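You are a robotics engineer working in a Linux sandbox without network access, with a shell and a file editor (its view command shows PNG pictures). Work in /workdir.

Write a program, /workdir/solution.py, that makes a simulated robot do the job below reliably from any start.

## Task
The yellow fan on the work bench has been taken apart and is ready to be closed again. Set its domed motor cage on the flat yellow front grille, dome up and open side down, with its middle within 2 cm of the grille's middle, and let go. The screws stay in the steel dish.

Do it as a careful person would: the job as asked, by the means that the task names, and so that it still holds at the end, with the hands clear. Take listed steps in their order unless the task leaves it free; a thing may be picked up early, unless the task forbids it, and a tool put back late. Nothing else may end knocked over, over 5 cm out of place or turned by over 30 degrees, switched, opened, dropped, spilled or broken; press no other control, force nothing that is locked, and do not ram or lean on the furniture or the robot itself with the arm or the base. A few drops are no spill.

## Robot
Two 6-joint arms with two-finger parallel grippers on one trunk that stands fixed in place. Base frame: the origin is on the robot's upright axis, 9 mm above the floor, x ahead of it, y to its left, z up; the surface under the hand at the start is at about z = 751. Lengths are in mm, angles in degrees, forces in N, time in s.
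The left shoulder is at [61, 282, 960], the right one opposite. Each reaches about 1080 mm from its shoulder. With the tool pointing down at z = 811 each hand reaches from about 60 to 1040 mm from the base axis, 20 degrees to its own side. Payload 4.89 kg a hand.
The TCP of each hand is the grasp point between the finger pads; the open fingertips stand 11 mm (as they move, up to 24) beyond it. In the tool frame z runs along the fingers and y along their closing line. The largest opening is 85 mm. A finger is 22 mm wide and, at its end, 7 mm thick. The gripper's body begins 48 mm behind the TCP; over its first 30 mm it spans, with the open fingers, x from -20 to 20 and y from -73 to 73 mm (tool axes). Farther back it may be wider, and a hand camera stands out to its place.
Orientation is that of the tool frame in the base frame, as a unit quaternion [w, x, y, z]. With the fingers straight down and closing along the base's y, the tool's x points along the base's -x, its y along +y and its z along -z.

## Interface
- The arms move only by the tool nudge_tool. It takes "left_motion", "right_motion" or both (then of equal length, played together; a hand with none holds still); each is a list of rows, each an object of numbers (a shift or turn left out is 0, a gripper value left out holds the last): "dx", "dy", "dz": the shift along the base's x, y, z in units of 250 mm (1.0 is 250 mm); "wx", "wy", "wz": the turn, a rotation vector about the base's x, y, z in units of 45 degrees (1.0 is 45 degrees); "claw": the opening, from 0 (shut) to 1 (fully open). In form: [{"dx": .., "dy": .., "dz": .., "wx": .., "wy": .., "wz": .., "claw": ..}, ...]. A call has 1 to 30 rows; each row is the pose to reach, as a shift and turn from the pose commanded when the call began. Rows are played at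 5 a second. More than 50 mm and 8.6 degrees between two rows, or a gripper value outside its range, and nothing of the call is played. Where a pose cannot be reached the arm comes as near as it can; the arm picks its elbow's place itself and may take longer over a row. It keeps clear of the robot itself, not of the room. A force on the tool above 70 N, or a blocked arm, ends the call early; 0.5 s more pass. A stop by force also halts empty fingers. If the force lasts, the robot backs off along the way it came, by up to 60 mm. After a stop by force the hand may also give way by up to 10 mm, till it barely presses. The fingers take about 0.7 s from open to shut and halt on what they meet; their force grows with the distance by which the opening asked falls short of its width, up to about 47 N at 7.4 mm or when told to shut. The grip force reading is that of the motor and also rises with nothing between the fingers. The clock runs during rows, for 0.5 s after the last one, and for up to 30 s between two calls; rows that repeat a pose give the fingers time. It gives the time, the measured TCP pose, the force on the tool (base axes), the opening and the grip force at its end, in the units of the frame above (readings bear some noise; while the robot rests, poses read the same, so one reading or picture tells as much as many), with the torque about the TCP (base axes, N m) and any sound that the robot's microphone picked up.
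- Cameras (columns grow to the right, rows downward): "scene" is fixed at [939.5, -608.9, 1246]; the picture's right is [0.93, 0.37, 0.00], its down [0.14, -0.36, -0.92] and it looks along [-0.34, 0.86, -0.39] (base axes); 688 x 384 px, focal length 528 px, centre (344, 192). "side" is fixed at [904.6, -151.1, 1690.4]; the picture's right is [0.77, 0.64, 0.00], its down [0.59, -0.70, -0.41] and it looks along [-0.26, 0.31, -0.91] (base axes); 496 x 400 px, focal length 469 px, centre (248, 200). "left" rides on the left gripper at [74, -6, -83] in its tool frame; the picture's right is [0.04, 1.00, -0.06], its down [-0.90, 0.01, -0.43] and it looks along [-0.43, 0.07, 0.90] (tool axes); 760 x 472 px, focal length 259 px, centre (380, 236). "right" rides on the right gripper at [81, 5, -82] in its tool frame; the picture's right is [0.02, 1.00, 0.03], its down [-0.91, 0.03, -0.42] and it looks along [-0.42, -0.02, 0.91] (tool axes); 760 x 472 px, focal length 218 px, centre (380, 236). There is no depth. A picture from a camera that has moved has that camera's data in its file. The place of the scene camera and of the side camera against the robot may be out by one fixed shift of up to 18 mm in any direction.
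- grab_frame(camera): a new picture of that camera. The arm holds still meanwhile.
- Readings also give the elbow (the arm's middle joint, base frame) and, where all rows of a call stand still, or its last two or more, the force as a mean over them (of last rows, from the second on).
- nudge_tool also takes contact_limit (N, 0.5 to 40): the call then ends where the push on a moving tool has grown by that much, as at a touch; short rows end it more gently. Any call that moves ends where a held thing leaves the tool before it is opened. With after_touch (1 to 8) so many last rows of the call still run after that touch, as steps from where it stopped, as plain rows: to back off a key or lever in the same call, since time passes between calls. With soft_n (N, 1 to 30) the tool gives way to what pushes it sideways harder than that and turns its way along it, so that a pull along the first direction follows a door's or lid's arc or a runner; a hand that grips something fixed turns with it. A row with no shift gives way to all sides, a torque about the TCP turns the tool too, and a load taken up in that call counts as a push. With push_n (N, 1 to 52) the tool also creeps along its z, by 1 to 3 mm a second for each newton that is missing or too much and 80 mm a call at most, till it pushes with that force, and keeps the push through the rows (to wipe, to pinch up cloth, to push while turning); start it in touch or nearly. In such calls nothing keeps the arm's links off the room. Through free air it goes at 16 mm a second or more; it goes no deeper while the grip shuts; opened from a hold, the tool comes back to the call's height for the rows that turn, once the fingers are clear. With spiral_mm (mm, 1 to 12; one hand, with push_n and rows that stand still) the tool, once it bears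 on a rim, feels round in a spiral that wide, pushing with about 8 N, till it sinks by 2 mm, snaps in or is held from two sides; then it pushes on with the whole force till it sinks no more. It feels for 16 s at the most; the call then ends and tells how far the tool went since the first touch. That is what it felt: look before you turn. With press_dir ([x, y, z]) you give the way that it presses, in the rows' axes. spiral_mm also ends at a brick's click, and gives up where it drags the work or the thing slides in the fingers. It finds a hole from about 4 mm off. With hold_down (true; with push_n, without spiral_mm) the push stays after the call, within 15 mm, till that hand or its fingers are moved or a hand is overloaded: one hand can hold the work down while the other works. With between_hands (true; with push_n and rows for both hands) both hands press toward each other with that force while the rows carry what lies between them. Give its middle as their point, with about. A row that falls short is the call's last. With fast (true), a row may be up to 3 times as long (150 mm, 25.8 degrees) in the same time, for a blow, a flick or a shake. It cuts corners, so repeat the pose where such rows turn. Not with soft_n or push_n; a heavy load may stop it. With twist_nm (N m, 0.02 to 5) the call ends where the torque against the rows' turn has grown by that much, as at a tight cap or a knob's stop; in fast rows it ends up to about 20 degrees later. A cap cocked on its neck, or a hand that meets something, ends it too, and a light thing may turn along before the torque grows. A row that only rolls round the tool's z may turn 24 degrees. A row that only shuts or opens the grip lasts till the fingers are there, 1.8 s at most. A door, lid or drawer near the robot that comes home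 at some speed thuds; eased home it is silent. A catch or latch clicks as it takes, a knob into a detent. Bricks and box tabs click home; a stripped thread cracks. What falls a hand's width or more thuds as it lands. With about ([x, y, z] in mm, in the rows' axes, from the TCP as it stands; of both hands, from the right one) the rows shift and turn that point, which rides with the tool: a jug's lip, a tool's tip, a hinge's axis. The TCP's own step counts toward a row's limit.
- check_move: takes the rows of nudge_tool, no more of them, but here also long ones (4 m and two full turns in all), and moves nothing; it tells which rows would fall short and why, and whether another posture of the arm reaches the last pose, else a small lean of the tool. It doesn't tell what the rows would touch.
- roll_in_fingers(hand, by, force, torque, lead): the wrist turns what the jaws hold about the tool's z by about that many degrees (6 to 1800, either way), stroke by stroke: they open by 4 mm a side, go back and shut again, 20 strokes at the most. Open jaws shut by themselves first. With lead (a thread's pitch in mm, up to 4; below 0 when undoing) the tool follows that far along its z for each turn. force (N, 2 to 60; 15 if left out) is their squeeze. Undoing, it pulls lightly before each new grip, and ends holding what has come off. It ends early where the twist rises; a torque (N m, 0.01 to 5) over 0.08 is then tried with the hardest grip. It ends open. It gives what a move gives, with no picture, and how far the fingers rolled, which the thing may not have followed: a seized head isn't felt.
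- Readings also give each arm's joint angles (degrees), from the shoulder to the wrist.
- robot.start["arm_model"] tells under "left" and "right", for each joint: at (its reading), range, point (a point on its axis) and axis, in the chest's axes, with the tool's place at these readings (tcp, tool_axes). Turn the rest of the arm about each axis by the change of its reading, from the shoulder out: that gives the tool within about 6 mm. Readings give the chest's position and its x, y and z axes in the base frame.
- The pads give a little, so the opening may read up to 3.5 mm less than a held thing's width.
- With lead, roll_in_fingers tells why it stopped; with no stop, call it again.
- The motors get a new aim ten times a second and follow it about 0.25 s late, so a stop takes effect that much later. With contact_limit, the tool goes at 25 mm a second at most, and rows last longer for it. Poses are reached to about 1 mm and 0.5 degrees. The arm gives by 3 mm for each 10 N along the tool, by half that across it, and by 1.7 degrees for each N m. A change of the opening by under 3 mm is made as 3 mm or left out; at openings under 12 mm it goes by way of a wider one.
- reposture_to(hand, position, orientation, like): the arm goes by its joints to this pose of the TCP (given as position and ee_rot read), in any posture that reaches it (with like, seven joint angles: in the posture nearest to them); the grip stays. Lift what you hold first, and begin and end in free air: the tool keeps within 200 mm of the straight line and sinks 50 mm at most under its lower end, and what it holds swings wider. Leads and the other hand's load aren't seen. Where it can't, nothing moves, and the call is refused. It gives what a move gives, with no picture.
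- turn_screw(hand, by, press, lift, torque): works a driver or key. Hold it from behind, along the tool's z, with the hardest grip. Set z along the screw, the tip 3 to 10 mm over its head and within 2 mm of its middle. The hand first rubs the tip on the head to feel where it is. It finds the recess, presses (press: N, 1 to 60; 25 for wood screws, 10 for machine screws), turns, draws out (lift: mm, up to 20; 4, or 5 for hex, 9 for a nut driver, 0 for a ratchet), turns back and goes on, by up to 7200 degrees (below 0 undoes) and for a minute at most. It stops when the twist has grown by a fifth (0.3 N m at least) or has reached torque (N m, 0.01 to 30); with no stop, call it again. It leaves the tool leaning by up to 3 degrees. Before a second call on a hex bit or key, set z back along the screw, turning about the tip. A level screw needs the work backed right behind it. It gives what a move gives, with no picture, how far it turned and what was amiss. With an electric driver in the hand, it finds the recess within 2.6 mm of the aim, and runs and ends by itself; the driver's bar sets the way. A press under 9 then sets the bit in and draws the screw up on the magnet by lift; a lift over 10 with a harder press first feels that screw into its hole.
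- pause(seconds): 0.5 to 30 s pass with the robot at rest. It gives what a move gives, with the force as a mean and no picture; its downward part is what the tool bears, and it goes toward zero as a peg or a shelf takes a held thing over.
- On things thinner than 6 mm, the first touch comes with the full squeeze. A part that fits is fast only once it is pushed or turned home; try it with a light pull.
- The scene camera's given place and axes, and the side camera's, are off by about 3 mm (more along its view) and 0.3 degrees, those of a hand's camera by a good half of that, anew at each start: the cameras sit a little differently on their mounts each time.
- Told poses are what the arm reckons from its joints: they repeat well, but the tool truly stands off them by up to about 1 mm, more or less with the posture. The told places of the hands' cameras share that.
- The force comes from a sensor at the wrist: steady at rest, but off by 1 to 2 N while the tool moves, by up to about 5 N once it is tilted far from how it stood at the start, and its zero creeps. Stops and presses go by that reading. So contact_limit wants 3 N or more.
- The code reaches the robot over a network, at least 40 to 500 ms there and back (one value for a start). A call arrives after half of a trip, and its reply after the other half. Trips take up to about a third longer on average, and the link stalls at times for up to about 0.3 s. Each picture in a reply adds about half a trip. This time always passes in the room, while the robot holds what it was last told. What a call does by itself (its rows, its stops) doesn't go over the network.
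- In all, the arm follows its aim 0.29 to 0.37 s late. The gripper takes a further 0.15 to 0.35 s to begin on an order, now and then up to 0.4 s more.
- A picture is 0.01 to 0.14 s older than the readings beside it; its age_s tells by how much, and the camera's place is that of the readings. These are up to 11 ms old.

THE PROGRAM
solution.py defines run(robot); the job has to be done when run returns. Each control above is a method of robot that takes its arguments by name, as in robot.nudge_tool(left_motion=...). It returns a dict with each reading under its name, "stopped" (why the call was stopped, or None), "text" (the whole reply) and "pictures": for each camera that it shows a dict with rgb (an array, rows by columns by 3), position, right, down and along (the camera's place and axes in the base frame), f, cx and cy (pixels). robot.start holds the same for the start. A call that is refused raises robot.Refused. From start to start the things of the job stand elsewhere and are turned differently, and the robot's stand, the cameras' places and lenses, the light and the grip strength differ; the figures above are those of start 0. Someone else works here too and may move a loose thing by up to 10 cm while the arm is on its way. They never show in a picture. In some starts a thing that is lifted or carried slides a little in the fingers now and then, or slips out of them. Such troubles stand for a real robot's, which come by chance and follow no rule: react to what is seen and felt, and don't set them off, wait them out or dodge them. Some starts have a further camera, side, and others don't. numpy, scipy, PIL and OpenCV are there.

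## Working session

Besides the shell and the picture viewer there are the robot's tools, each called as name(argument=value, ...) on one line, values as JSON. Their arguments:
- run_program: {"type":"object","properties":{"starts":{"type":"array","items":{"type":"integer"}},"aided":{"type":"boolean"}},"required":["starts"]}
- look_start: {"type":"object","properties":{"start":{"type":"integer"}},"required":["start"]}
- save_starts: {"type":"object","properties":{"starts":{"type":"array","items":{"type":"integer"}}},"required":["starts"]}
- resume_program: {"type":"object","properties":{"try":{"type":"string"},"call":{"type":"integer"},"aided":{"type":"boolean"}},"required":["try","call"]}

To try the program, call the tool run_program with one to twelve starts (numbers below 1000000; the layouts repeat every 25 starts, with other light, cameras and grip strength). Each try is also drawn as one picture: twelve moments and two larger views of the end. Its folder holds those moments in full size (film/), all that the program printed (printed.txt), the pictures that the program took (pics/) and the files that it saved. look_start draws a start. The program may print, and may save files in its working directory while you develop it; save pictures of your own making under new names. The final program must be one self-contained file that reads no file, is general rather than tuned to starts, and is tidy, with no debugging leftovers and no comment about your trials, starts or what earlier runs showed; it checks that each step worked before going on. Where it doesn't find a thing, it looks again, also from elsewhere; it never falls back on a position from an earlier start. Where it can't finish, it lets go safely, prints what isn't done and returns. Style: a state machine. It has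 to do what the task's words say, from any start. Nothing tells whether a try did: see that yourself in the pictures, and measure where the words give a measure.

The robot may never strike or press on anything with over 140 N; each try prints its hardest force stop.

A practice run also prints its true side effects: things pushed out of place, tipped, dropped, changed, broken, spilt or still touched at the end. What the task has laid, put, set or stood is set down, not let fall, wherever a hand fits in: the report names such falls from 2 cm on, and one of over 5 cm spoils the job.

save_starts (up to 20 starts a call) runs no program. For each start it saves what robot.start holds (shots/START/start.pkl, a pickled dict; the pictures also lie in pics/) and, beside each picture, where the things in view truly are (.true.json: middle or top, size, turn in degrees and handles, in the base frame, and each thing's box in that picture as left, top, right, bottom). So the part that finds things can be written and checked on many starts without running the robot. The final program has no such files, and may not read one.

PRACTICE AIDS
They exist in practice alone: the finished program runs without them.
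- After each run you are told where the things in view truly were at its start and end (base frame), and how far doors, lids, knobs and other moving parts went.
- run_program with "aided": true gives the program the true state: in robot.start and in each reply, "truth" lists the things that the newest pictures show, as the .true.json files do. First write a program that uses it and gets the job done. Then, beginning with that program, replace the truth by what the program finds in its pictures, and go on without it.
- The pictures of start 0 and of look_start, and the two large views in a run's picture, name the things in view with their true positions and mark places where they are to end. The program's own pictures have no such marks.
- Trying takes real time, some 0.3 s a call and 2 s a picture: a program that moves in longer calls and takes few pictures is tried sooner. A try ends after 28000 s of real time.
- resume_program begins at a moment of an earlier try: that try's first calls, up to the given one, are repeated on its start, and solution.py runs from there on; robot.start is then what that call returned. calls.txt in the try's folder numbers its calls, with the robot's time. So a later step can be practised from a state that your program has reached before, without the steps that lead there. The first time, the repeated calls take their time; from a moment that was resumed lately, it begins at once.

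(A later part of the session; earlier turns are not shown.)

```bash
cd /workdir && ls dev runs && wc -l dev/*.py && sed -n 1,520p dev/sol.py
```

```text
dev:
a.png
b.png
base.py
c.png
crop.png
crop.py
data.py
exp_tail.py
logs.py
m_left.png
m_right.png
m_scene.png
m_side.png
mont.py
o1.txt
o2.txt
over.py
rect.py
shape.py
sol.py
summ.py
t_cord0.py
t_dbg.py
t_dbg2.py
t_log.py
t_plan.py
t_start.py
vis0.py
wrap.py

runs:
002_start0
003_start0
004_start0
005_start0
006_start0
007_start1
007_start10
007_start2
007_start3
007_start4
007_start5
007_start6
007_start7
007_start8
007_start9
008_start6
   53 dev/base.py
   13 dev/crop.py
   20 dev/data.py
   16 dev/exp_tail.py
   13 dev/logs.py
   14 dev/mont.py
   24 dev/over.py
   28 dev/rect.py
   50 dev/shape.py
 1026 dev/sol.py
    8 dev/summ.py
   11 dev/t_cord0.py
   16 dev/t_dbg.py
   21 dev/t_dbg2.py
   23 dev/t_log.py
   17 dev/t_plan.py
   15 dev/t_start.py
   89 dev/vis0.py
   52 dev/wrap.py
 1509 total
"""Set the fan's domed motor cage on its front grille.

The dome is wider than the jaws, so the cage is pinched by the upright plate of its stand, on the
side away from the cord. It is turned until the cord trails behind, carried low, centred over the
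grille by sight and lowered by touch. Both parts are found by fitting their outlines to the yellow
in the pictures of all cameras.

Lengths are in mm, angles in degrees, poses are 4 x 4 matrices in the base frame. A part's own
frame stands on its axis, level with what the part stands on; the cage's x points to its plate.
"""
from collections import namedtuple
from itertools import product

import cv2
import numpy as np
from scipy.spatial.transform import Rotation

HANDS = ("left", "right")
BENCH_Z = 760.0         # rough height of the bench; only a first guess for the search
SEAT_Z = 20.0           # height of the cage's frame over the grille's when it is seated
CARRY_Z = 43.0          # height of the carried cage: its impeller just clears the grille
CAGE_MIDDLE = (9, 0, 70)    # of the whole cage with its stand
PLATE_X = 104.0         # from the cage's axis to the middle of the plate's thickness
PINCH_Z = 108.0         # height of the TCP on the plate
PLATE_WIDTHS = (4.0, 9.8)   # openings that tell of the plate, and nothing else, in the jaws
JAWS = 85.0
ENTRY_OPENING = 21.0    # lets one finger pass between the plate and the dome
FINGERTIP = 24.0
BACK_OFF = 80.0         # along the tool, from the pinch to where the fingers are clear
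ROLL_LIMIT = 168.0
ARM_GAP = 210.0         # least distance between the middle lines of the two arms
DOWN = np.diag([-1.0, 1.0, -1.0])


# ------------------------------------------------------------------------------------ geometry

def rot(vector):
    return Rotation.from_rotvec(np.asarray(vector, float), degrees=True).as_matrix()


def rotvec(matrix):
    return Rotation.from_matrix(matrix).as_rotvec(degrees=True)


def frame(rotation=np.eye(3), position=(0, 0, 0)):
    pose = np.eye(4)
    pose[:3, :3], pose[:3, 3] = rotation, position
    return pose


def upright(position, yaw):
    return frame(rot([0, 0, yaw]), position)


def apply(pose, points):
    return np.asarray(points, float) @ pose[:3, :3].T + pose[:3, 3]


def raised(pose, by):
    return frame(position=(0, 0, by)) @ pose


def backed(tool, by):
    return tool @ frame(position=(0, 0, -by))


def wrap(angle):
    return (angle + 180.0) % 360.0 - 180.0


def heading(vector):
    return np.degrees(np.arctan2(vector[1], vector[0]))


def yaw_of(pose):
    return heading([pose[0, 0] + pose[1, 1], pose[1, 0] - pose[0, 1]])


def tilt_of(pose):
    return np.degrees(np.arccos(np.clip(pose[2, 2], -1, 1)))


def gap(a, b):
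    """Distance and angle between two poses."""
    return np.linalg.norm(a[:3, 3] - b[:3, 3]), np.linalg.norm(rotvec(a[:3, :3] @ b[:3, :3].T))


def close_to(a, b, distance, angle):
    apart, turned = gap(a, b)
    return apart <= distance and turned <= angle


def lean_to(direction):
    """Rotation vector that takes straight down to this direction."""
    axis = np.cross([0, 0, -1], direction)
    size = np.linalg.norm(axis)
    return axis / max(size, 1e-9) * np.degrees(np.arctan2(size, -direction[2]))


def eased(steps):
    """Fractions of a way that starts and ends gently and is nowhere faster than 1 / steps."""
    count = max(1, int(np.ceil(1.5 * steps)))
    t = np.arange(1, count + 1) / count
    return t * t * (3 - 2 * t)


def blend(a, b, t):
    turn = rotvec(b[:3, :3] @ a[:3, :3].T)
    return frame(rot(turn * t) @ a[:3, :3], a[:3, 3] + t * (b[:3, 3] - a[:3, 3]))


def line(a, b, step, turn_step=5.0):
    distance, angle = gap(a, b)
    return [blend(a, b, t) for t in eased(max(distance / step, angle / turn_step))]


# -------------------------------------------------------------------------------- the two parts

def circle(radius, z, x=0.0, count=48):
    angles = np.arange(count) * 2 * np.pi / count
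    return np.c_[x + radius * np.cos(angles), radius * np.sin(angles), np.full(count, z)]


def box(xs, ys, zs):
    return np.array(list(product(xs, ys, zs)), float)


def at_corners(points):
    return [points @ rot([0, 0, angle]).T for angle in (45, 135, 225, 315)]


def cage_solids():
    profile = ((83.5, 21), (81, 60), (81, 100), (76, 110), (69.5, 118), (56, 123.5), (30, 128.5))
    leg = np.vstack([box((68, 102), (33, 47), [106.5]), box((84, 102), (18, 32), [25.5])])
    tab = np.vstack([circle(9.5, z, x, 12) for x in (86, 108) for z in (20, 22.5)])
    plate = np.vstack([box((100.4, 108.6), (-54.8, 54.8), [117]),
                       box((100.4, 108.6), (-34.8, 34.8), [23.5])])
    return {"body": [np.vstack([circle(r, z) for r, z in profile]),
                     np.vstack([circle(92.5, 19), circle(92.5, 23)]), *at_corners(tab)],
            "stand": [plate, leg, leg * [1, -1, 1], box((66, 82), (-8, 8), (98, 114))],
            "marks": [box((1.4, 24.6), (-20.5, 20.5), [128.5]),
                      box((-19.7, -8.4), (-12.3, 0.4), (128.5, 137.7))]}


def grille_solids():
    levels = ((3.5, 97.5, 26.2, 38.5), (16, 101, 29.2, 39.5), (31, 99, 27.6, 39.9))
    lobe = np.vstack([np.vstack([circle(tip, z, 109.3, 24), box([86], (-neck, neck), [z])])
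                      for z, _, tip, neck in levels])
    return {"ring": [np.vstack([circle(r, z) for z, r, _, _ in levels])], "lobes": at_corners(lobe)}


# solids: convex pieces by group; all are yellow but the "marks", the label and the switch.
# bands: (height, inner radius, outer radius, weight) of rings that are yellow (+) or not (-).
# yaws: the headings from which a search starts. spread: how loosely x, y, z, tilts and yaw are held.
Part = namedtuple("Part", "solids bands yaws spread")
PARTS = {
    "cage": Part(cage_solids(), ((115, 0, 55, 1.0), (60, 0, 65, 0.5), (115, 135, 160, -0.4)),
                 range(0, 360, 12), np.array([60, 60, 20, 6, 6, 40.0])),
    "grille": Part(grille_solids(), ((26, 80, 98, 1.0), (5, 0, 30, 0.3), (26, 150, 175, -0.6)),
                   range(0, 90, 10), np.array([60, 60, 12, 0.1, 0.1, 40.0])),
}


def hand_solids(tool, opening):
    """Generous convex pieces round a gripper, its camera and its wrist."""
    half = opening / 2
    tip = FINGERTIP - 13 * (opening / JAWS) ** 2
    finger = np.vstack([box((-13, 13), (half - 2, half + 10), [tip + 3]),
                        box((-14, 14), (half - 2, half + 18), [tip - 38])])
    linkage = np.vstack([box((-19, 19), (half - 3, half + 24), [tip - 34]),
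                         box((-21, 21), (0, 60 + half / 3), [-62])])
    pieces = [finger, finger * [1, -1, 1], linkage, linkage * [1, -1, 1],
              box((-34, 34), (-42, 42), (-56, -80)), box((-50, 50), (-60, 60), (-300, -70)),
              box((30, 115), (-35, 35), (-135, -65))]
    return [apply(tool, piece) for piece in pieces]


# -------------------------------------------------------------------------------------- seeing

class View:
    """One picture: how yellow each pixel is, and which pixels the robot hides."""

    def __init__(self, camera, picture, robot_solids):
        self.camera = camera
        self.eye = np.array(picture["position"], float)
        self.axes = np.array([picture[key] for key in ("right", "down", "along")], float)
        self.focal = picture["f"]
        self.centre = np.array([picture["cx"], picture["cy"]]) - 0.5
        rgb = np.asarray(picture["rgb"], np.float32)[..., :3]
        red, green, blue = cv2.split(cv2.GaussianBlur(rgb, (0, 0), 0.6))
        chroma = np.minimum(red, green) - blue - 0.4 * np.maximum(red - green, 0)
        yellow = chroma / (np.maximum(red, green) + 12)
        self.yellow = np.clip(yellow / max(np.percentile(yellow, 99.5), 0.45), 0, 1).astype("f4")
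        self.hidden = self.paint(robot_solids, np.zeros(3))

    def local(self, points, shift):
        return (points - self.eye) @ self.axes.T - shift

    def pixels(self, points, shift):
        local = self.local(points, shift)
        return self.centre + self.focal * local[..., :2] / np.maximum(local[..., 2:], 1e-3)

    def hull(self, points, shift):
        """Order and pixels of the corners of a convex piece's outline; None if not in front."""
        if self.local(points, shift)[:, 2].min() < 10:
            return None
        uv = self.pixels(points, shift)
        order = cv2.convexHull(uv.astype("f4"), returnPoints=False)[:, 0]
        return order, uv[order]

    def paint(self, solids, shift):
        mask = np.zeros(self.yellow.shape, np.uint8)
        for hull in filter(None, (self.hull(solid, shift) for solid in solids)):
            cv2.fillConvexPoly(mask, np.round(hull[1] * 8).astype(np.int32), 1, shift=3)
        return mask

    def filled(self, size):
        """The yellowness with gaps of up to this many pixels closed."""
        kernel = cv2.getStructuringElement(cv2.MORPH_ELLIPSE, (int(size) | 1,) * 2)
        return cv2.morphologyEx(self.yellow, cv2.MORPH_CLOSE, kernel)

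    @staticmethod
    def read(image, uv, outside=0):
        uv = np.clip(uv, -100, 10000).astype("f4")
        return cv2.remap(image, uv[..., 0], uv[..., 1], cv2.INTER_LINEAR, borderValue=outside)

    def outline(self, solid, shift, spacing):
        """Points round a convex piece's outline, with their outward normals in the picture."""
        hull = self.hull(solid, shift)
        if hull is None or len(hull[0]) < 3:
            return np.zeros((0, 3)), np.zeros((0, 2))
        order, uv = hull
        sides = np.roll(uv, -1, 0) - uv
        lengths = np.linalg.norm(sides, axis=1) + 1e-9
        way = np.r_[0, np.cumsum(lengths)]
        at = np.arange(spacing / 2, way[-1], max(spacing, way[-1] / 400))
        side = np.searchsorted(way, at) - 1
        t = ((at - way[side]) / lengths[side])[:, None]
        points = solid[order[side]] * (1 - t) + solid[np.roll(order, -1)[side]] * t
        return points, sides[side, ::-1] * [1, -1] / lengths[side, None]

    def find_edges(self, uv, normals, reach):
        """How far along each normal, in pixels, the yellow ends, and whether it does."""
        steps = np.arange(-reach - 4, reach + 4.01, 0.5)
        profiles = self.read(self.yellow, uv[:, None] + normals[:, None] * steps[:, None], 1)
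        windows = np.lib.stride_tricks.sliding_window_view(profiles, 17, axis=1)
        steps = steps[8:-8]
        inner = windows[..., 4:7].mean(-1)
        drop = (inner - windows[..., 11:].max(-1)) * (inner > 0.45) * np.minimum(inner / 0.7, 1)
        best = np.argmax(drop * np.exp(-0.5 * (steps / (reach + 1)) ** 2), 1)
        rows = np.arange(len(best))
        window = windows[rows, best]
        high, low = window[:, 3:9].max(1, keepdims=True), window[:, 11:14].mean(1, keepdims=True)
        share = np.clip((window[:, 5:12] - low) / np.maximum(high - low, 1e-3), 0, 1)
        return steps[best] - 1.75 + 0.5 * share.sum(1), drop[rows, best] > 0.16


Match = namedtuple("Match", "points groups slopes errors found pixel_size")
Estimate = namedtuple("Estimate", "poses shifts support")


def yellow_solids(poses):
    return [apply(pose, solid) for name, pose in poses.items()
            for group, solids in PARTS[name].solids.items() if group != "marks" for solid in solids]


def silhouette(view, name, pose, shift, cover, spacing):
    """Points, normals and groups of the edges at which a part's yellow would end in a picture."""
    from_above = apply(np.linalg.inv(pose), view.eye) - [0, 0, 128]
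    pieces = []
    for group, solids in PARTS[name].solids.items():
        if group != "marks" or from_above[2] > 0.3 * np.linalg.norm(from_above):
            for solid in solids:
                points, normals = view.outline(apply(pose, solid), shift, spacing)
                pieces.append((points, normals, np.full(len(points), group, "U5")))
    points, normals, groups = (np.concatenate(column) for column in zip(*pieces))
    if len(points):
        marks = groups == "marks"
        beyond = view.pixels(points, shift)[:, None] + normals[:, None] * np.c_[[1.5, 3.0, 4.5]]
        shown = ~view.read(view.hidden, beyond, 1).any(1)
        shown &= marks | ~view.read(cover, beyond).any(1)
        normals = np.where(marks[:, None], -normals, normals)
        points, normals, groups = points[shown], normals[shown], groups[shown]
    return points, normals, groups


def match_outline(view, name, pose, shift, cover, reach, spacing):
    """Compare the outline that a part would show with the picture; errors and reach are in mm."""
    points, normals, groups = silhouette(view, name, pose, shift, cover, spacing)
    if len(points) < 8:
        return None
    local = view.local(points, shift)
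    pixel_size = local[:, 2] / view.focal
    errors, found = view.find_edges(view.pixels(points, shift), normals,
                                    int(np.clip(reach / np.median(pixel_size), 2, 40)))
    slopes = np.c_[normals, -(normals * local[:, :2]).sum(1) / local[:, 2]]
    return Match(points, groups, slopes, errors * pixel_size, found, pixel_size)


class Eyes:
    """Finds the parts in a set of views, allowing for cameras that sit a little off."""

    REACHES = (15, 13, 11, 9, 6, 4, 3, 2, 2, 2)     # how far edges are sought in each round of a fit
    SURE = 0.55         # share of its outline that a part must show to count as seen

    def __init__(self):
        self.fixed_shifts = {}

    def mounting(self, camera):
        """Expected shift of a camera along its own axes, and how far it may be from that."""
        if camera in HANDS:
            return np.zeros(3), np.array([1.5, 1.5, 2.5])
        if camera in self.fixed_shifts:
            return self.fixed_shifts[camera], np.full(3, 3.0)
        return np.zeros(3), np.full(3, 11.0)

    def calibrate(self, estimate):
        for camera, shift in estimate.shifts.items():
            if camera not in HANDS:
                self.fixed_shifts.setdefault(camera, shift)

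    def fit(self, views, start, names, spacing=3.0):
        """Move the named parts, and the cameras, until the outlines agree with the views."""
        cameras = sorted({view.camera for view in views})
        poses, shifts = dict(start), {camera: self.mounting(camera)[0] for camera in cameras}
        spread = np.concatenate([PARTS[name].spread for name in names]
                                + [self.mounting(camera)[1] for camera in cameras])
        first_camera = 6 * len(names)
        state = np.zeros(len(spread))
        for reach in self.REACHES:
            normal, pull = np.diag(spread ** -2.0), -state / spread ** 2
            tally = {name: {} for name in names}
            for view in views:
                shift, column = shifts[view.camera], first_camera + 3 * cameras.index(view.camera)
                cover = view.paint(yellow_solids(poses), shift)
                for index, name in enumerate(names):
                    match = match_outline(view, name, poses[name], shift, cover, reach, spacing)
                    if match is None:
                        continue
                    push = match.slopes @ view.axes
                    arms = match.points - poses[name][:3, 3]
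                    rows = np.zeros((len(push), len(state)))
                    rows[:, 6 * index:6 * index + 6] = np.c_[push, np.radians(np.cross(arms, push))]
                    rows[:, column:column + 3] = -match.slopes
                    noise = np.hypot(0.5, 0.6 * match.pixel_size)
                    weights = match.found / (1 + (match.errors / (noise + reach / 4)) ** 2) ** 2
                    weights *= spacing / 15 / noise ** 2
                    normal += rows.T @ (rows * weights[:, None])
                    pull += rows.T @ (weights * match.errors)
                    agrees = match.found & (abs(match.errors) < 2 * noise + (reach - 2) / 4)
                    for group in np.unique(match.groups):
                        tally[name].setdefault(group, []).extend(agrees[match.groups == group])
            state += np.linalg.solve(normal, pull)
            for index, name in enumerate(names):
                change = state[6 * index:6 * index + 6]
                poses[name] = frame(rot(change[3:]) @ start[name][:3, :3],
                                    start[name][:3, 3] + change[:3])
            for camera, change in zip(cameras, state[first_camera:].reshape(-1, 3)):
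                shifts[camera] = self.mounting(camera)[0] + change
        return Estimate(poses, shifts, {name: self.support(tally[name], spacing) for name in names})

    @staticmethod
    def support(tally, spacing):
        """Share of the outline that was found, leaning to the group that agrees least."""
        shares = [sum(hits) / (len(hits) + 12 / spacing)
                  for hits in tally.values() if len(hits) * spacing > 40]
        enough = min(1.0, sum(map(sum, tally.values())) * spacing / 200)
        return enough * (min(shares) + np.mean(shares)) / 2 if shares else 0.0

    def likely_places(self, views, name, others, bench_z, count=3, cell=10.0):
        """Places over the bench where the views show a yellow shape of about the part's size."""
        x, y = np.meshgrid(np.arange(150, 1400, cell), np.arange(-950, 1050, cell), indexing="ij")
        offsets = np.arange(-18, 19) * cell
        radii = np.hypot(*np.meshgrid(offsets, offsets))
        score = np.zeros(x.shape, "f4")
        for view in views:
            shift = self.mounting(view.camera)[0]
            votes = np.clip((view.filled(9) - 0.6) * 8, -1, 1).astype("f4")
            votes[(view.hidden | view.paint(yellow_solids(others), shift)) > 0] = 0
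            for height, inner, outer, weight in PARTS[name].bands:
                layer = np.dstack([x, y, np.full(x.shape, bench_z + height)])
                band = ((radii >= inner) & (radii <= outer)).astype("f4")
                seen = view.read(votes, view.pixels(layer, shift))
                score += weight * cv2.filter2D(seen, -1, band / band.sum())
        for _ in range(count):
            peak = np.unravel_index(np.argmax(score), score.shape)
            yield np.array([x[peak], y[peak], bench_z])
            score[np.hypot(x - x[peak], y - y[peak]) < 70] = -np.inf

    def likely_poses(self, views, name, others, place):
        """For each heading, the pose near a place whose outline best parts yellow from the rest."""
        moves = box(range(-56, 57, 7), range(-56, 57, 7), [0])
        scores = np.zeros((len(PARTS[name].yaws), len(moves)))
        for view in views:
            shift = self.mounting(view.camera)[0]
            pixel_size = max(view.local(place + [0, 0, 50], shift)[2], 150) / view.focal
            filled = cv2.GaussianBlur(view.filled(14 / pixel_size), (0, 0), 3 / pixel_size)
            filled[(view.hidden | view.paint(yellow_solids(others), shift)) > 0] = np.nan
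            for score, yaw in zip(scores, PARTS[name].yaws):
                pose = upright(place, yaw)
                cover = view.paint(yellow_solids({name: pose}), shift)
                points, normals, _ = silhouette(view, name, pose, shift, cover, 6.0)
                if len(points):
                    uv, step = view.pixels(points + moves[:, None], shift), normals * 5 / pixel_size
                    contrast = view.read(filled, uv - step, np.nan) - view.read(filled, uv + step, np.nan)
                    score += np.nansum(np.clip(contrast, -0.3, 0.3), 1)
        return [upright(place + moves[np.argmax(scores[row])], PARTS[name].yaws[row])
                for row in np.argsort(-scores.max(1))]

    def search(self, views, name, others, places):
        """Best estimate of a part that is near one of these places."""
        best = None
        for place in places:
            for pose in self.likely_poses(views, name, others, place)[:3]:
                guess = self.fit(views, {**others, name: pose}, [name])
                if best is None or guess.support[name] > best.support[name]:
                    best = guess
                if best.support[name] > self.SURE + 0.2:
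                    return best
        return best

    def locate(self, views, expected, bench_z):
        """Estimate of the parts that are seen: where they are expected, or else anywhere."""
        tracked = self.fit(views, expected, list(expected)) if expected else None
        poses = dict(tracked.poses) if tracked else {}
        for name in PARTS:
            support = tracked.support[name] if name in expected else 0.0
            if support > self.SURE and close_to(poses[name], expected[name], 8, 4):
                continue
            others = {other: pose for other, pose in poses.items() if other != name}
            places = [expected[name][:3, 3]] if name in expected else []
            for place in self.likely_places(views, name, others, bench_z):
                places += [place, place + [0, 0, SEAT_Z]] if name == "cage" else [place]
            found = self.search(views, name, others, places)
            if found.support[name] > support:
                poses[name], support = found.poses[name], found.support[name]
            if support < self.SURE - 0.15:
                poses.pop(name, None)
        if not poses:
            return Estimate({}, {}, {})
        final = self.fit(views, poses, list(poses))
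        seen = {name: pose for name, pose in final.poses.items() if final.support[name] > self.SURE}
        return final._replace(poses=seen)


def cord_side(view, cage, shift):
    """Which way (+1, -1 along the cage's y) the cord leaves the stand; 0 if straight or unseen."""
    along_leg = np.arange(76, 99.0)
    track = np.vstack([box(along_leg, [-40], [106.5]), box([PLATE_X], np.arange(-50, 51.0), [117]),
                       box(along_leg, [40], [106.5])])
    uv = view.pixels(apply(cage, track), shift)[None]
    grey = np.clip(0.4 - view.read(view.yellow, uv, 1), 0, 1) * (view.read(view.hidden, uv, 1) == 0)
    if grey.sum() < 0.3:
        return 0
    crossing = np.average(track[:, 1], weights=grey[0])
    return int(np.sign(crossing)) if abs(crossing) > 3 else 0


# ------------------------------------------------------------------------------------ planning

Posture = namedtuple("Posture", "slack pan roll skeleton")
Plan = namedtuple("Plan", "cost hand side grip turn goal on_grille")


class Arm:
    """An arm with its elbow up and its wrist ahead: what it reaches and where its links lie."""

    def __init__(self, model, chest):
        points, axes = np.array(model["point"]) + chest, np.array(model["axis"])
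        across = axes[1]
        self.base = np.r_[points[0, :2], points[1, 2]]
        self.upper = np.linalg.norm(np.cross(points[3] - points[1], across))
        self.fore = np.linalg.norm(np.cross(points[4] - points[3], across))
        self.offset = (points[6] - points[0]) @ across
        self.wrist = abs((points[6] - points[5]) @ axes[5])
        self.tool = abs((np.array(model["tcp"]) + chest - points[5]) @ axes[6])

    def postures(self, tools):
        """For each pose: reach to spare, pan and roll angles, and points along the links."""
        tools = np.reshape(tools, (-1, 4, 4))
        tcp, x_axis, z_axis = tools[:, :3, 3], tools[:, :3, 0], tools[:, :3, 2]
        hand = tcp - self.tool * z_axis
        away = hand - self.base
        radius = np.maximum(np.hypot(away[:, 0], away[:, 1]), abs(self.offset) + 1)
        pan = np.arctan2(away[:, 1], away[:, 0]) - np.arcsin(self.offset / radius)
        ahead = np.c_[np.cos(pan), np.sin(pan), 0 * pan]
        across = np.c_[-np.sin(pan), np.cos(pan), 0 * pan]
        link = np.cross(z_axis, across)
        link /= np.linalg.norm(link, axis=1, keepdims=True)
        wrist = hand - self.wrist * link
        out, up = ((wrist - self.base) * ahead).sum(1), wrist[:, 2] - self.base[2]
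        span = np.hypot(out, up)
        bend = (self.upper ** 2 + span ** 2 - self.fore ** 2) / (2 * self.upper * span)
        rise = (np.arctan2(up, out) + np.arccos(np.clip(bend, -1, 1)))[:, None]
        elbow = self.base + self.upper * (np.cos(rise) * ahead + np.sin(rise) * [0, 0, 1])
        roll = np.arctan2((np.cross(link, x_axis) * z_axis).sum(1), -(link * x_axis).sum(1))
        joints = np.stack([self.base + self.offset * across, elbow + self.offset * across, elbow,
                           wrist - self.offset * across, wrist, hand, tcp], 1)
        skeleton = np.concatenate([joints[:, :-1] * (1 - t) + joints[:, 1:] * t
                                   for t in np.linspace(0, 1, 5)], 1)
        return Posture(self.upper + self.fore - span, np.degrees(pan), np.degrees(roll), skeleton)

    def slack(self, path):
        """Least reach to spare along a path; below 0 too where the wrist would have to wind up."""
        posture = self.postures(path)
        roll = np.unwrap(posture.roll, period=360)
        return posture.slack.min() if abs(roll).max() <= ROLL_LIMIT else -1.0

    def route(self, a, b):
        """Straight way between two poses that rolls the wrist within its range."""
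        ends = []
        for tool in (a, b):
            posture, lean = self.postures(tool), lean_to(tool[:3, 2])
            rough = posture.pan[0] + posture.roll[0]
            yaw = yaw_of(rot(-lean) @ tool[:3, :3] @ DOWN)
            ends.append(np.r_[tool[:3, 3], lean, rough + wrap(yaw - rough)])
        change = ends[1] - ends[0]
        turn = np.linalg.norm(change[3:6]) + abs(change[6])
        way = ends[0] + eased(max(np.linalg.norm(change[:3]) / 42, turn / 7.8))[:, None] * change
        return [frame(rot(at[3:6]) @ rot([0, 0, at[6]]) @ DOWN, at[:3]) for at in way]
```

```bash
cd /workdir && sed -n 520,1100p dev/sol.py
```

```text
        return [frame(rot(at[3:6]) @ rot([0, 0, at[6]]) @ DOWN, at[:3]) for at in way]

    def rest_pose(self):
        return frame(DOWN, self.base + [330, 0.25 * self.base[1], 150])


def pinch(side, lean, flip):
    """Tool pose in the cage's frame that pinches the plate between a leg and the cord's outlet."""
    sin, cos = np.sin(np.radians(lean)), np.cos(np.radians(lean))
    z_axis = np.array([0, -side * sin, -cos])
    x_axis = flip * np.array([0, side * cos, -sin])
    return frame(np.c_[x_axis, np.cross(z_axis, x_axis), z_axis],
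                 [PLATE_X, side * (14 if lean < 5 else 15), PINCH_Z])


def hover(cage, grip):
    """Tool pose on the way into the pinch at which the fingertips are still over the whole cage."""
    tool = cage @ grip
    top = max(apply(cage, solid)[:, 2].max() for solids in PARTS["cage"].solids.values()
              for solid in solids)
    return backed(tool, FINGERTIP + (top + 22 - tool[2, 3]) / max(-tool[2, 2], 0.5))


def lifted(cage, bench_z):
    """The cage level and high enough to be carried."""
    lowest = apply(cage, circle(70, 0, count=12))[:, 2].min()
    return upright([*cage[:2, 3], max(bench_z + CARRY_Z, lowest + 15)], yaw_of(cage))


def carry_path(start, turn, goal):
    """Poses of the lifted cage: it turns on the spot, then goes straight to the goal."""
    path = [start @ upright((0, 0, 0), turn * t) for t in np.linspace(0, 1, int(abs(turn) / 15) + 2)]
    return path + [blend(path[-1], goal, t) for t in (0.33, 0.67, 1)]


def transfers(arms, cage, sides, goals, bench_z, on_grille):
    """All ways, cheapest first, in which one hand takes the cage to one of the (cost, pose) goals."""
    start, plans = lifted(cage, bench_z), []
    ways = []
    for cost, goal in goals:
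        short = wrap(yaw_of(goal) - yaw_of(start))
        over = raised(goal, bench_z + CARRY_Z - goal[2, 3])
        for turn in (short, short - np.copysign(360, short)):
            if abs(turn) <= 250:
                ways.append((cost, goal, turn, np.array([cage, *carry_path(start, turn, over)])))
    for hand, side, lean, flip in product(arms, sides, (0, 10, 20, 30), (1, -1)):
        grip = pinch(side, lean, flip)
        entry = hover(cage, grip)
        if arms[hand].slack([entry, cage @ grip]) < 6:
            continue
        for cost, goal, turn, path in ways:
            slack = arms[hand].slack([entry, *(path @ grip), backed(goal @ grip, BACK_OFF)])
            if slack >= 6:
                cost += abs(turn) / 120 + abs(lean - 18) / 20 + (1 - flip) / 4
                cost += max(0, 40 - slack) / 15
                plans.append(Plan(cost, hand, side, grip, turn, goal, on_grille))
    return sorted(plans, key=lambda plan: plan.cost)


def seats(grille, trail):
    """Goals on the grille with the plate toward the trailing cord, best with tabs on the lobes."""
    yaws = trail + wrap(4 * (yaw_of(grille) - trail)) / 4 + np.arange(-120, 121, 10)
    return [((abs(yaw - trail) / 45) ** 2 + 2 * (abs(wrap(4 * (yaw - yaw_of(grille)))) > 1),
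             upright(grille[:3, 3] + [0, 0, SEAT_Z], yaw)) for yaw in yaws if abs(yaw - trail) <= 75]


def plan_move(arms, cage, grille, sides, trail):
    """Plan to seat the cage, or else to stand it where a second grip can; None if there is none."""
    bench_z, goals = grille[2, 3], seats(grille, trail)
    direct = transfers(arms, cage, sides, goals, bench_z, True)
    if direct:
        return direct[0]
    away = (cage - grille)[:3, 3] * [1, 1, 0]
    distance = np.linalg.norm(away)
    stops = [(abs(turn) / 60, upright(grille[:3, 3] + away / max(distance, 1) * spacing, trail + turn))
             for spacing in (max(distance, 250), max(distance - 80, 250), 250)
             for turn in (0, -30, 30, -60, 60)]
    tried = []
    for plan in transfers(arms, cage, sides, stops, bench_z, False):
        if not any(plan.goal is goal for goal in tried):
            tried.append(plan.goal)
            if all(transfers(arms, plan.goal, [side], goals, bench_z, True) for side in sides):
                return plan
    return None


def viewpoints(arm, target, mount, lowest):
    """Tool poses, best first, whose camera sees the target clear of the fingers."""
    toward_arm = heading(arm.base - target)
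    options = []
    for distance, slant, side in product((260, 320, 400, 500, 620), (0, 14, 28, 42, 54),
                                         (0, -30, 30, -60, 60, -85, 85)):
        if slant or not side:
            look = rot([0, 0, toward_arm + side]) @ rot([0, slant, 0]) @ [0, 0, -1]
            rotation = rot(lean_to(look)) @ rot([0, 0, toward_arm + 180]) @ DOWN
            tool = frame(rotation, target - distance * look - rotation @ mount)
            if tool[2, 3] >= lowest and arm.slack(tool) > 15:
                options.append((distance / 100 + slant / 18 + abs(side) / 150, tool))
    return [tool for _, tool in sorted(options, key=lambda option: option[0])]


# ------------------------------------------------------------------------------------ the robot

class Body:
    """Moves the hands and takes the pictures."""

    def __init__(self, robot):
        self.robot, self.reading = robot, robot.start
        chest = np.array(self.reading["chest position"], float)
        self.arms = {hand: Arm(self.reading["arm_model"][hand], chest) for hand in HANDS}
        self.aims = {hand: self.tool(hand) for hand in HANDS}
        self.cameras = list(self.reading["pictures"])
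        self.mounts = {hand: apply(np.linalg.inv(self.tool(hand)),
                                   self.reading["pictures"][hand]["position"]) for hand in HANDS}

    def tool(self, hand):
        w, x, y, z = self.reading[hand + "_ee_rot"]
        return frame(Rotation.from_quat([x, y, z, w]).as_matrix(), self.reading[hand + "_position"])

    def opening(self, hand):
        return self.reading[hand + "_grip_width"]

    def lift_force(self, hand):
        """Upward force on the tool at rest."""
        self.reading = self.robot.pause(seconds=0.5)
        return self.reading[hand + "_wrist_force"][2]

    def follow(self, hand, path, opening=None, **options):
        """Play a path of tool poses; True if the hand came to its end."""
        for first in range(0, len(path), 22):
            aim, part = self.aims[hand], path[first:first + 22]
            rows = []
            for pose in part:
                values = np.r_[(pose - aim)[:3, 3] / 250, rotvec(pose[:3, :3] @ aim[:3, :3].T) / 45]
                rows.append(dict(zip(("dx", "dy", "dz", "wx", "wy", "wz"), values.tolist())))
                if opening is not None:
                    rows[-1]["claw"] = opening / JAWS
            self.reading = self.robot.nudge_tool(**{hand + "_motion": rows}, **options)
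            arrived = not self.reading["stopped"] and close_to(self.tool(hand), part[-1], 3.5, 2)
            self.aims[hand] = part[-1] if arrived else self.tool(hand)
            if not arrived:
                return False
        return True

    def move(self, hand, goal, step, **options):
        return self.follow(hand, line(self.aims[hand], goal, step), **options)

    def feel(self, hand, goal, step, limit):
        """Go slowly toward the goal; True if nothing was touched on the way."""
        aim = self.aims[hand]
        count = max(1, int(np.ceil(gap(aim, goal)[0] / step)), int(np.ceil(gap(aim, goal)[1] / 4)))
        path = [blend(aim, goal, (index + 1) / count) for index in range(count)]
        return self.follow(hand, path, contact_limit=limit)

    def set_jaws(self, hand, opening):
        self.follow(hand, [self.aims[hand]], opening)

    def is_clear(self, hand, path):
        """Whether the arm keeps away from the other one along the path."""
        other = other_hand(hand)
        still = self.arms[other].postures(self.tool(other)).skeleton[0]
        links = self.arms[hand].postures([self.aims[hand], *path]).skeleton
        gaps = np.linalg.norm(links[:, :, None] - still, axis=-1).min((1, 2))
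        return gaps.min() >= min(ARM_GAP, gaps[0] - 1)

    def make_room(self, hand, path):
        """Send the other hand to its rest if it is in the way of this one's path."""
        if not self.is_clear(hand, path):
            self.rest(other_hand(hand))

    def rest(self, hand):
        arm = self.arms[hand]
        return self.follow(hand, arm.route(self.aims[hand], arm.rest_pose()), JAWS)

    def watch(self, hand, target, lowest):
        """Bring a hand's camera to the best free viewpoint for the target."""
        arm = self.arms[hand]
        for tool in viewpoints(arm, target, self.mounts[hand], lowest):
            if close_to(tool, self.aims[hand], 15, 4):
                return True
            path = arm.route(self.aims[hand], tool)
            if self.is_clear(hand, path):
                return self.follow(hand, path, JAWS)
        return False

    def views(self, pictures=None):
        """Views of these pictures, or of new ones from all cameras."""
        solids = []
        for hand in HANDS:
            solids += hand_solids(self.tool(hand), self.opening(hand))
            links = self.arms[hand].postures(self.tool(hand)).skeleton[0]
            solids += [point + box(*[(-48, 48)] * 3) for point in links.reshape(5, 6, 3)[:, 2:5]
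                       .reshape(-1, 3)]
        if pictures is None:
            pictures = {camera: self.robot.grab_frame(camera=camera)["pictures"][camera]
                        for camera in self.cameras}
        return [View(camera, picture, solids) for camera, picture in pictures.items()]


def other_hand(hand):
    return HANDS[1 - HANDS.index(hand)]


# ---------------------------------------------------------------------------- the state machine

class Job:
    """Each state is a method that does one step, checks it and returns the next state."""

    MAX_VISITS = {"search": 8, "inspect": 14, "approach": 24, "pinch": 9, "align": 16}

    def __init__(self, robot):
        self.body, self.eyes = Body(robot), Eyes()
        self.poses = {}             # where the parts were seen last
        self.views, self.estimate = [], None
        self.bench_z = BENCH_Z
        self.trail = None           # heading from the grille to where the cord comes from
        self.plan = None
        self.grip = None            # tool pose in the cage's frame while the fingers are at the plate
        self.empty_force = 0.0
        self.bad_side = None
        self.blocked_seats = 0
        self.visits = {}
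        self.trouble = "the cage is not on the grille"

    def run(self):
        state = self.survey
        while state is not None:
            name = state.__name__
            self.visits[name] = self.visits.get(name, 0) + 1
            print("state:", name)
            if self.visits[name] > self.MAX_VISITS.get(name, 99):
                state = self.give_up
                continue
            try:
                state = state()
            except self.body.robot.Refused as refusal:
                self.report(f"a call was refused ({refusal})")
                state = None if name == "give_up" else self.give_up

    # Helpers

    def report(self, trouble):
        self.trouble = trouble
        print("  trouble:", trouble)

    def look(self, pictures=None):
        """Update the parts' poses from new pictures; gives the names of those that were seen."""
        self.views = self.body.views(pictures)
        self.estimate = self.eyes.locate(self.views, self.poses, self.bench_z)
        self.poses.update(self.estimate.poses)
        if "grille" in self.estimate.poses:
            self.bench_z = self.poses["grille"][2, 3]
        return set(self.estimate.poses)

    def look_at_load(self):
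        """Look, and take from that how the cage now sits in the fingers."""
        self.poses["cage"] = self.held_cage()
        seen = self.look()
        if "cage" in seen:
            self.grip = np.linalg.inv(self.poses["cage"]) @ self.body.tool(self.plan.hand)
        return seen

    def held_cage(self):
        return self.body.tool(self.plan.hand) @ np.linalg.inv(self.grip)

    def holds_plate(self):
        return self.body.opening(self.plan.hand) >= PLATE_WIDTHS[0]

    def safe_height(self):
        """Lowest TCP height at which a hand may pass over the cage."""
        return (self.poses["cage"][2, 3] if "cage" in self.poses else self.bench_z) + 205

    def watch(self, hand, name):
        middle = apply(self.poses[name], [45, 0, 90] if name == "cage" else [0, 0, 40])
        return self.body.watch(hand, middle, self.safe_height())

    def is_seated(self):
        """Whether the cage, as it was seen last, stands level and centred on the grille."""
        cage, grille = self.poses["cage"], self.poses["grille"]
        rim, middle = apply(cage, [[0, 0, 12], CAGE_MIDDLE]) - grille[:3, 3]
        off_axis, off_middle, height = np.hypot(*rim[:2]), np.hypot(*middle[:2]), rim[2] - 12 - SEAT_Z
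        print(f"  the middles are {off_middle:.1f} mm apart, the axes {off_axis:.1f} mm; the cage is "
              f"{height:+.1f} mm over its seat and tilted by {tilt_of(cage):.1f} degrees")
        return off_middle < 16.5 and off_axis < 8 and -12 < height < 6 and tilt_of(cage) < 5

    def goal(self):
        """The planned goal, following the grille if that is where it is."""
        if not self.plan.on_grille:
            return self.plan.goal
        grille = self.poses["grille"]
        skew = wrap(4 * (yaw_of(grille) - yaw_of(self.plan.goal))) / 4
        return upright(grille[:3, 3] + [0, 0, SEAT_Z], yaw_of(self.plan.goal) + skew * (abs(skew) < 4))

    def over_goal(self):
        goal = self.goal()
        return raised(goal, self.bench_z + CARRY_Z - goal[2, 3])

    def carry_along(self, cage_path):
        """Take the held cage along these poses; True if it came there, still held."""
        tools = [pose @ self.grip for pose in cage_path]
        self.body.make_room(self.plan.hand, tools)
        aim = self.body.aims[self.plan.hand]
        if not close_to(aim, tools[0], 25, 6):
            tools = line(aim, tools[0], 15) + tools[1:]
        return self.body.follow(self.plan.hand, tools) and self.holds_plate()

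    def carry_failed(self):
        if self.holds_plate():
            self.report("the arm could not carry the cage as planned")
            return self.put_down
        self.report("the cage left the fingers")
        return self.release

    # States

    def survey(self):
        """Find both parts in the pictures of the start."""
        seen = self.look(self.body.robot.start["pictures"])
        return self.inspect if seen == set(PARTS) else self.search

    def search(self):
        """Look over the bench from other places."""
        self.report("the cage or the grille is not to be seen")
        spots = ((780, 120), (650, 380), (900, 0), (650, -120))
        x, y = spots[(self.visits["search"] - 1) % len(spots)]
        for hand, sideways in zip(HANDS, (120, -220)):
            self.body.watch(hand, np.array([x, y + sideways, self.bench_z]), self.bench_z + 340)
        return self.inspect if self.look() == set(PARTS) else self.search

    def inspect(self):
        """See both parts from close by, and decide whether anything is left to do."""
        cage = self.poses["cage"]
        spans = {name: [np.linalg.norm((self.poses[name][:3, 3] - self.body.arms[hand].base)[:2])
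                        for hand in HANDS] for name in PARTS}
        first = int(spans["cage"][1] + spans["grille"][0] / 2 < spans["cage"][0] + spans["grille"][1] / 2)
        near, far = HANDS[first], HANDS[1 - first]
        self.body.make_room(near, [frame(DOWN, cage[:3, 3] + [60, 0, 250])])
        self.watch(near, "cage")
        self.watch(far, "grille")
        if self.look() != set(PARTS):
            return self.search
        if not close_to(cage, self.poses["cage"], 40, 180):
            return self.inspect
        self.eyes.calibrate(self.estimate)
        if self.is_seated():
            return self.finish
        self.trouble = "the cage is not seated on the grille"
        return self.choose

    def choose(self):
        """Pick the hand, the pinch and the heading that the cage is to end with."""
        cage, grille = self.poses["cage"], self.poses["grille"]
        if tilt_of(cage) > 35:
            self.report("the cage has fallen over")
            return self.give_up
        if self.trail is None:
            self.trail = heading((cage - grille)[:3, 3])
        view = min((view for view in self.views if view.camera in HANDS),
                   key=lambda view: np.linalg.norm((view.eye - cage[:3, 3])[:2]))
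        taken = self.bad_side or cord_side(view, cage, self.estimate.shifts[view.camera])
        for sides in ([side for side in (1, -1) if side != taken], (1, -1)):
            self.plan = plan_move(self.body.arms, cage, grille, sides, self.trail)
            if self.plan:
                return self.approach
        self.report("no hand reaches both the cage's plate and the grille")
        return self.give_up

    def approach(self):
        """Bring the fingers over the plate, and see that the cage is still there."""
        hand, cage = self.plan.hand, self.poses["cage"]
        path = self.body.arms[hand].route(self.body.aims[hand], hover(cage, self.plan.grip))
        self.body.make_room(hand, path)
        if not self.body.follow(hand, path, ENTRY_OPENING):
            self.report("the hand did not get over the plate")
            return self.inspect
        grille = self.poses["grille"]
        seen = self.look()
        if ("cage" not in seen or not close_to(cage, self.poses["cage"], 12, 8)
                or not close_to(grille, self.poses["grille"], 15, 180)):
            self.report("a part is no longer where it was")
            return self.inspect
        return self.pinch

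    def pinch(self):
        """Slide the fingers down either side of the plate and shut them."""
        hand, cage = self.plan.hand, self.poses["cage"]
        self.grip = self.plan.grip
        self.body.move(hand, hover(cage, self.grip), 10)
        self.empty_force = self.body.lift_force(hand)
        if not self.body.feel(hand, cage @ self.grip, 4, 6):
            self.report("the fingers met something on their way to the plate")
            self.bad_side = self.plan.side if self.bad_side is None else None
            return self.release
        self.body.set_jaws(hand, 0)
        self.body.lift_force(hand)
        if not PLATE_WIDTHS[0] <= self.body.opening(hand) <= PLATE_WIDTHS[1]:
            self.report(f"the jaws stand at {self.body.opening(hand)} mm, which is not the plate")
            return self.release
        return self.lift

    def lift(self):
        """Raise the cage, and check that it came along."""
        cage = self.held_cage()
        if not self.carry_along(line(cage, lifted(cage, self.bench_z), 10, 2.5)):
            return self.carry_failed()
        weight = self.empty_force - self.body.lift_force(self.plan.hand)
        if "cage" not in self.look_at_load() or weight < 2:
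            self.report("the cage is not hanging in the fingers")
            return self.put_down if self.holds_plate() else self.release
        return self.turn

    def turn(self):
        """Turn the cage on the spot until the cord will trail behind it."""
        cage = self.held_cage()
        start = upright([*cage[:2, 3], self.bench_z + CARRY_Z], yaw_of(cage))
        turn = self.plan.turn + wrap(yaw_of(self.goal()) - yaw_of(start) - self.plan.turn)
        if not self.carry_along([start @ upright((0, 0, 0), turn * t) for t in eased(abs(turn) / 7)]):
            return self.carry_failed()
        return self.carry

    def carry(self):
        """Take the cage up to the grille's edge, see how it hangs, then take it over the goal."""
        cage, over = self.held_cage(), self.over_goal()
        distance = gap(cage, over)[0]
        if distance > 215:
            if not self.carry_along(line(cage, blend(cage, over, 1 - 200 / distance), 25)):
                return self.carry_failed()
        self.look_at_load()
        if not self.holds_plate():
            return self.carry_failed()
        cage, over = self.held_cage(), self.over_goal()
        level = upright([*cage[:2, 3], over[2, 3]], yaw_of(cage))
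        if self.body.arms[self.plan.hand].slack([level @ self.grip, over @ self.grip]) < 1:
            self.report("the grille is out of reach with this grip")
            return self.put_down
        if not self.carry_along(line(cage, level, 8) + line(level, over, 22)):
            return self.carry_failed()
        return self.align if self.plan.on_grille else self.put_down

    def align(self):
        """Bring the cage level and centred over the grille as both are seen now."""
        self.watch(other_hand(self.plan.hand), "grille")
        seen = self.look_at_load()
        if not self.holds_plate():
            return self.carry_failed()
        if seen != set(PARTS):
            self.report("the cage and the grille are not both to be seen")
            return self.put_down
        cage, over = self.held_cage(), self.over_goal()
        if np.linalg.norm((cage - over)[:2, 3]) < 2 and close_to(cage, over, 8, 1.5):
            return self.lower
        if not self.carry_along(line(cage, over, 10, 2.5)):
            return self.carry_failed()
        return self.align

    def lower(self):
        """Lower the cage until the grille bears it."""
        hand, goal = self.plan.hand, self.goal()
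        self.body.feel(hand, raised(goal, -10) @ self.grip, 1.6, 5)
        if not self.holds_plate():
            return self.carry_failed()
        borne = self.body.lift_force(hand) - self.empty_force > -2.5
        height = self.held_cage()[2, 3] - goal[2, 3]
        print(f"  stopped {height:+.1f} mm over the seat")
        if borne and (height < 4.5 or self.blocked_seats >= 2):
            return self.release
        self.blocked_seats += 1
        self.report("the cage did not come to rest in its seat")
        cage = self.held_cage()
        if not self.carry_along(line(cage, raised(cage, self.over_goal()[2, 3] - cage[2, 3]), 8)):
            return self.carry_failed()
        return self.align

    def put_down(self):
        """Lower the cage where it is until something bears it."""
        hand, cage = self.plan.hand, self.held_cage()
        self.body.feel(hand, upright([*cage[:2, 3], self.bench_z - 10], yaw_of(cage)) @ self.grip, 2.5, 5)
        return self.release

    def release(self):
        """Open the fingers a little, mostly away from the dome, and draw them off the plate."""
        hand, cage = self.plan.hand, self.held_cage()
        if self.holds_cage():
            self.poses["cage"] = cage
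        loose = frame(position=2.5 * cage[:3, 0]) @ self.body.aims[hand]
        self.body.follow(hand, [self.body.aims[hand], loose], max(self.body.opening(hand) + 7, 15))
        self.body.move(hand, backed(loose, BACK_OFF), 14)
        self.grip = None
        return self.inspect

    def holds_cage(self):
        return self.grip is not None and PLATE_WIDTHS[0] <= self.body.opening(self.plan.hand) < 16

    def finish(self):
        print("Done: the motor cage is seated on the grille and the hands are clear.")

    def give_up(self):
        """Set down whatever is held, take the hand away and say what is left."""
        if self.holds_cage():
            self.put_down()
        if self.grip is not None:
            self.release()
        print("Not done: the motor cage is not known to be seated on the grille;", self.trouble)


def run(robot):
    Job(robot).run()
```

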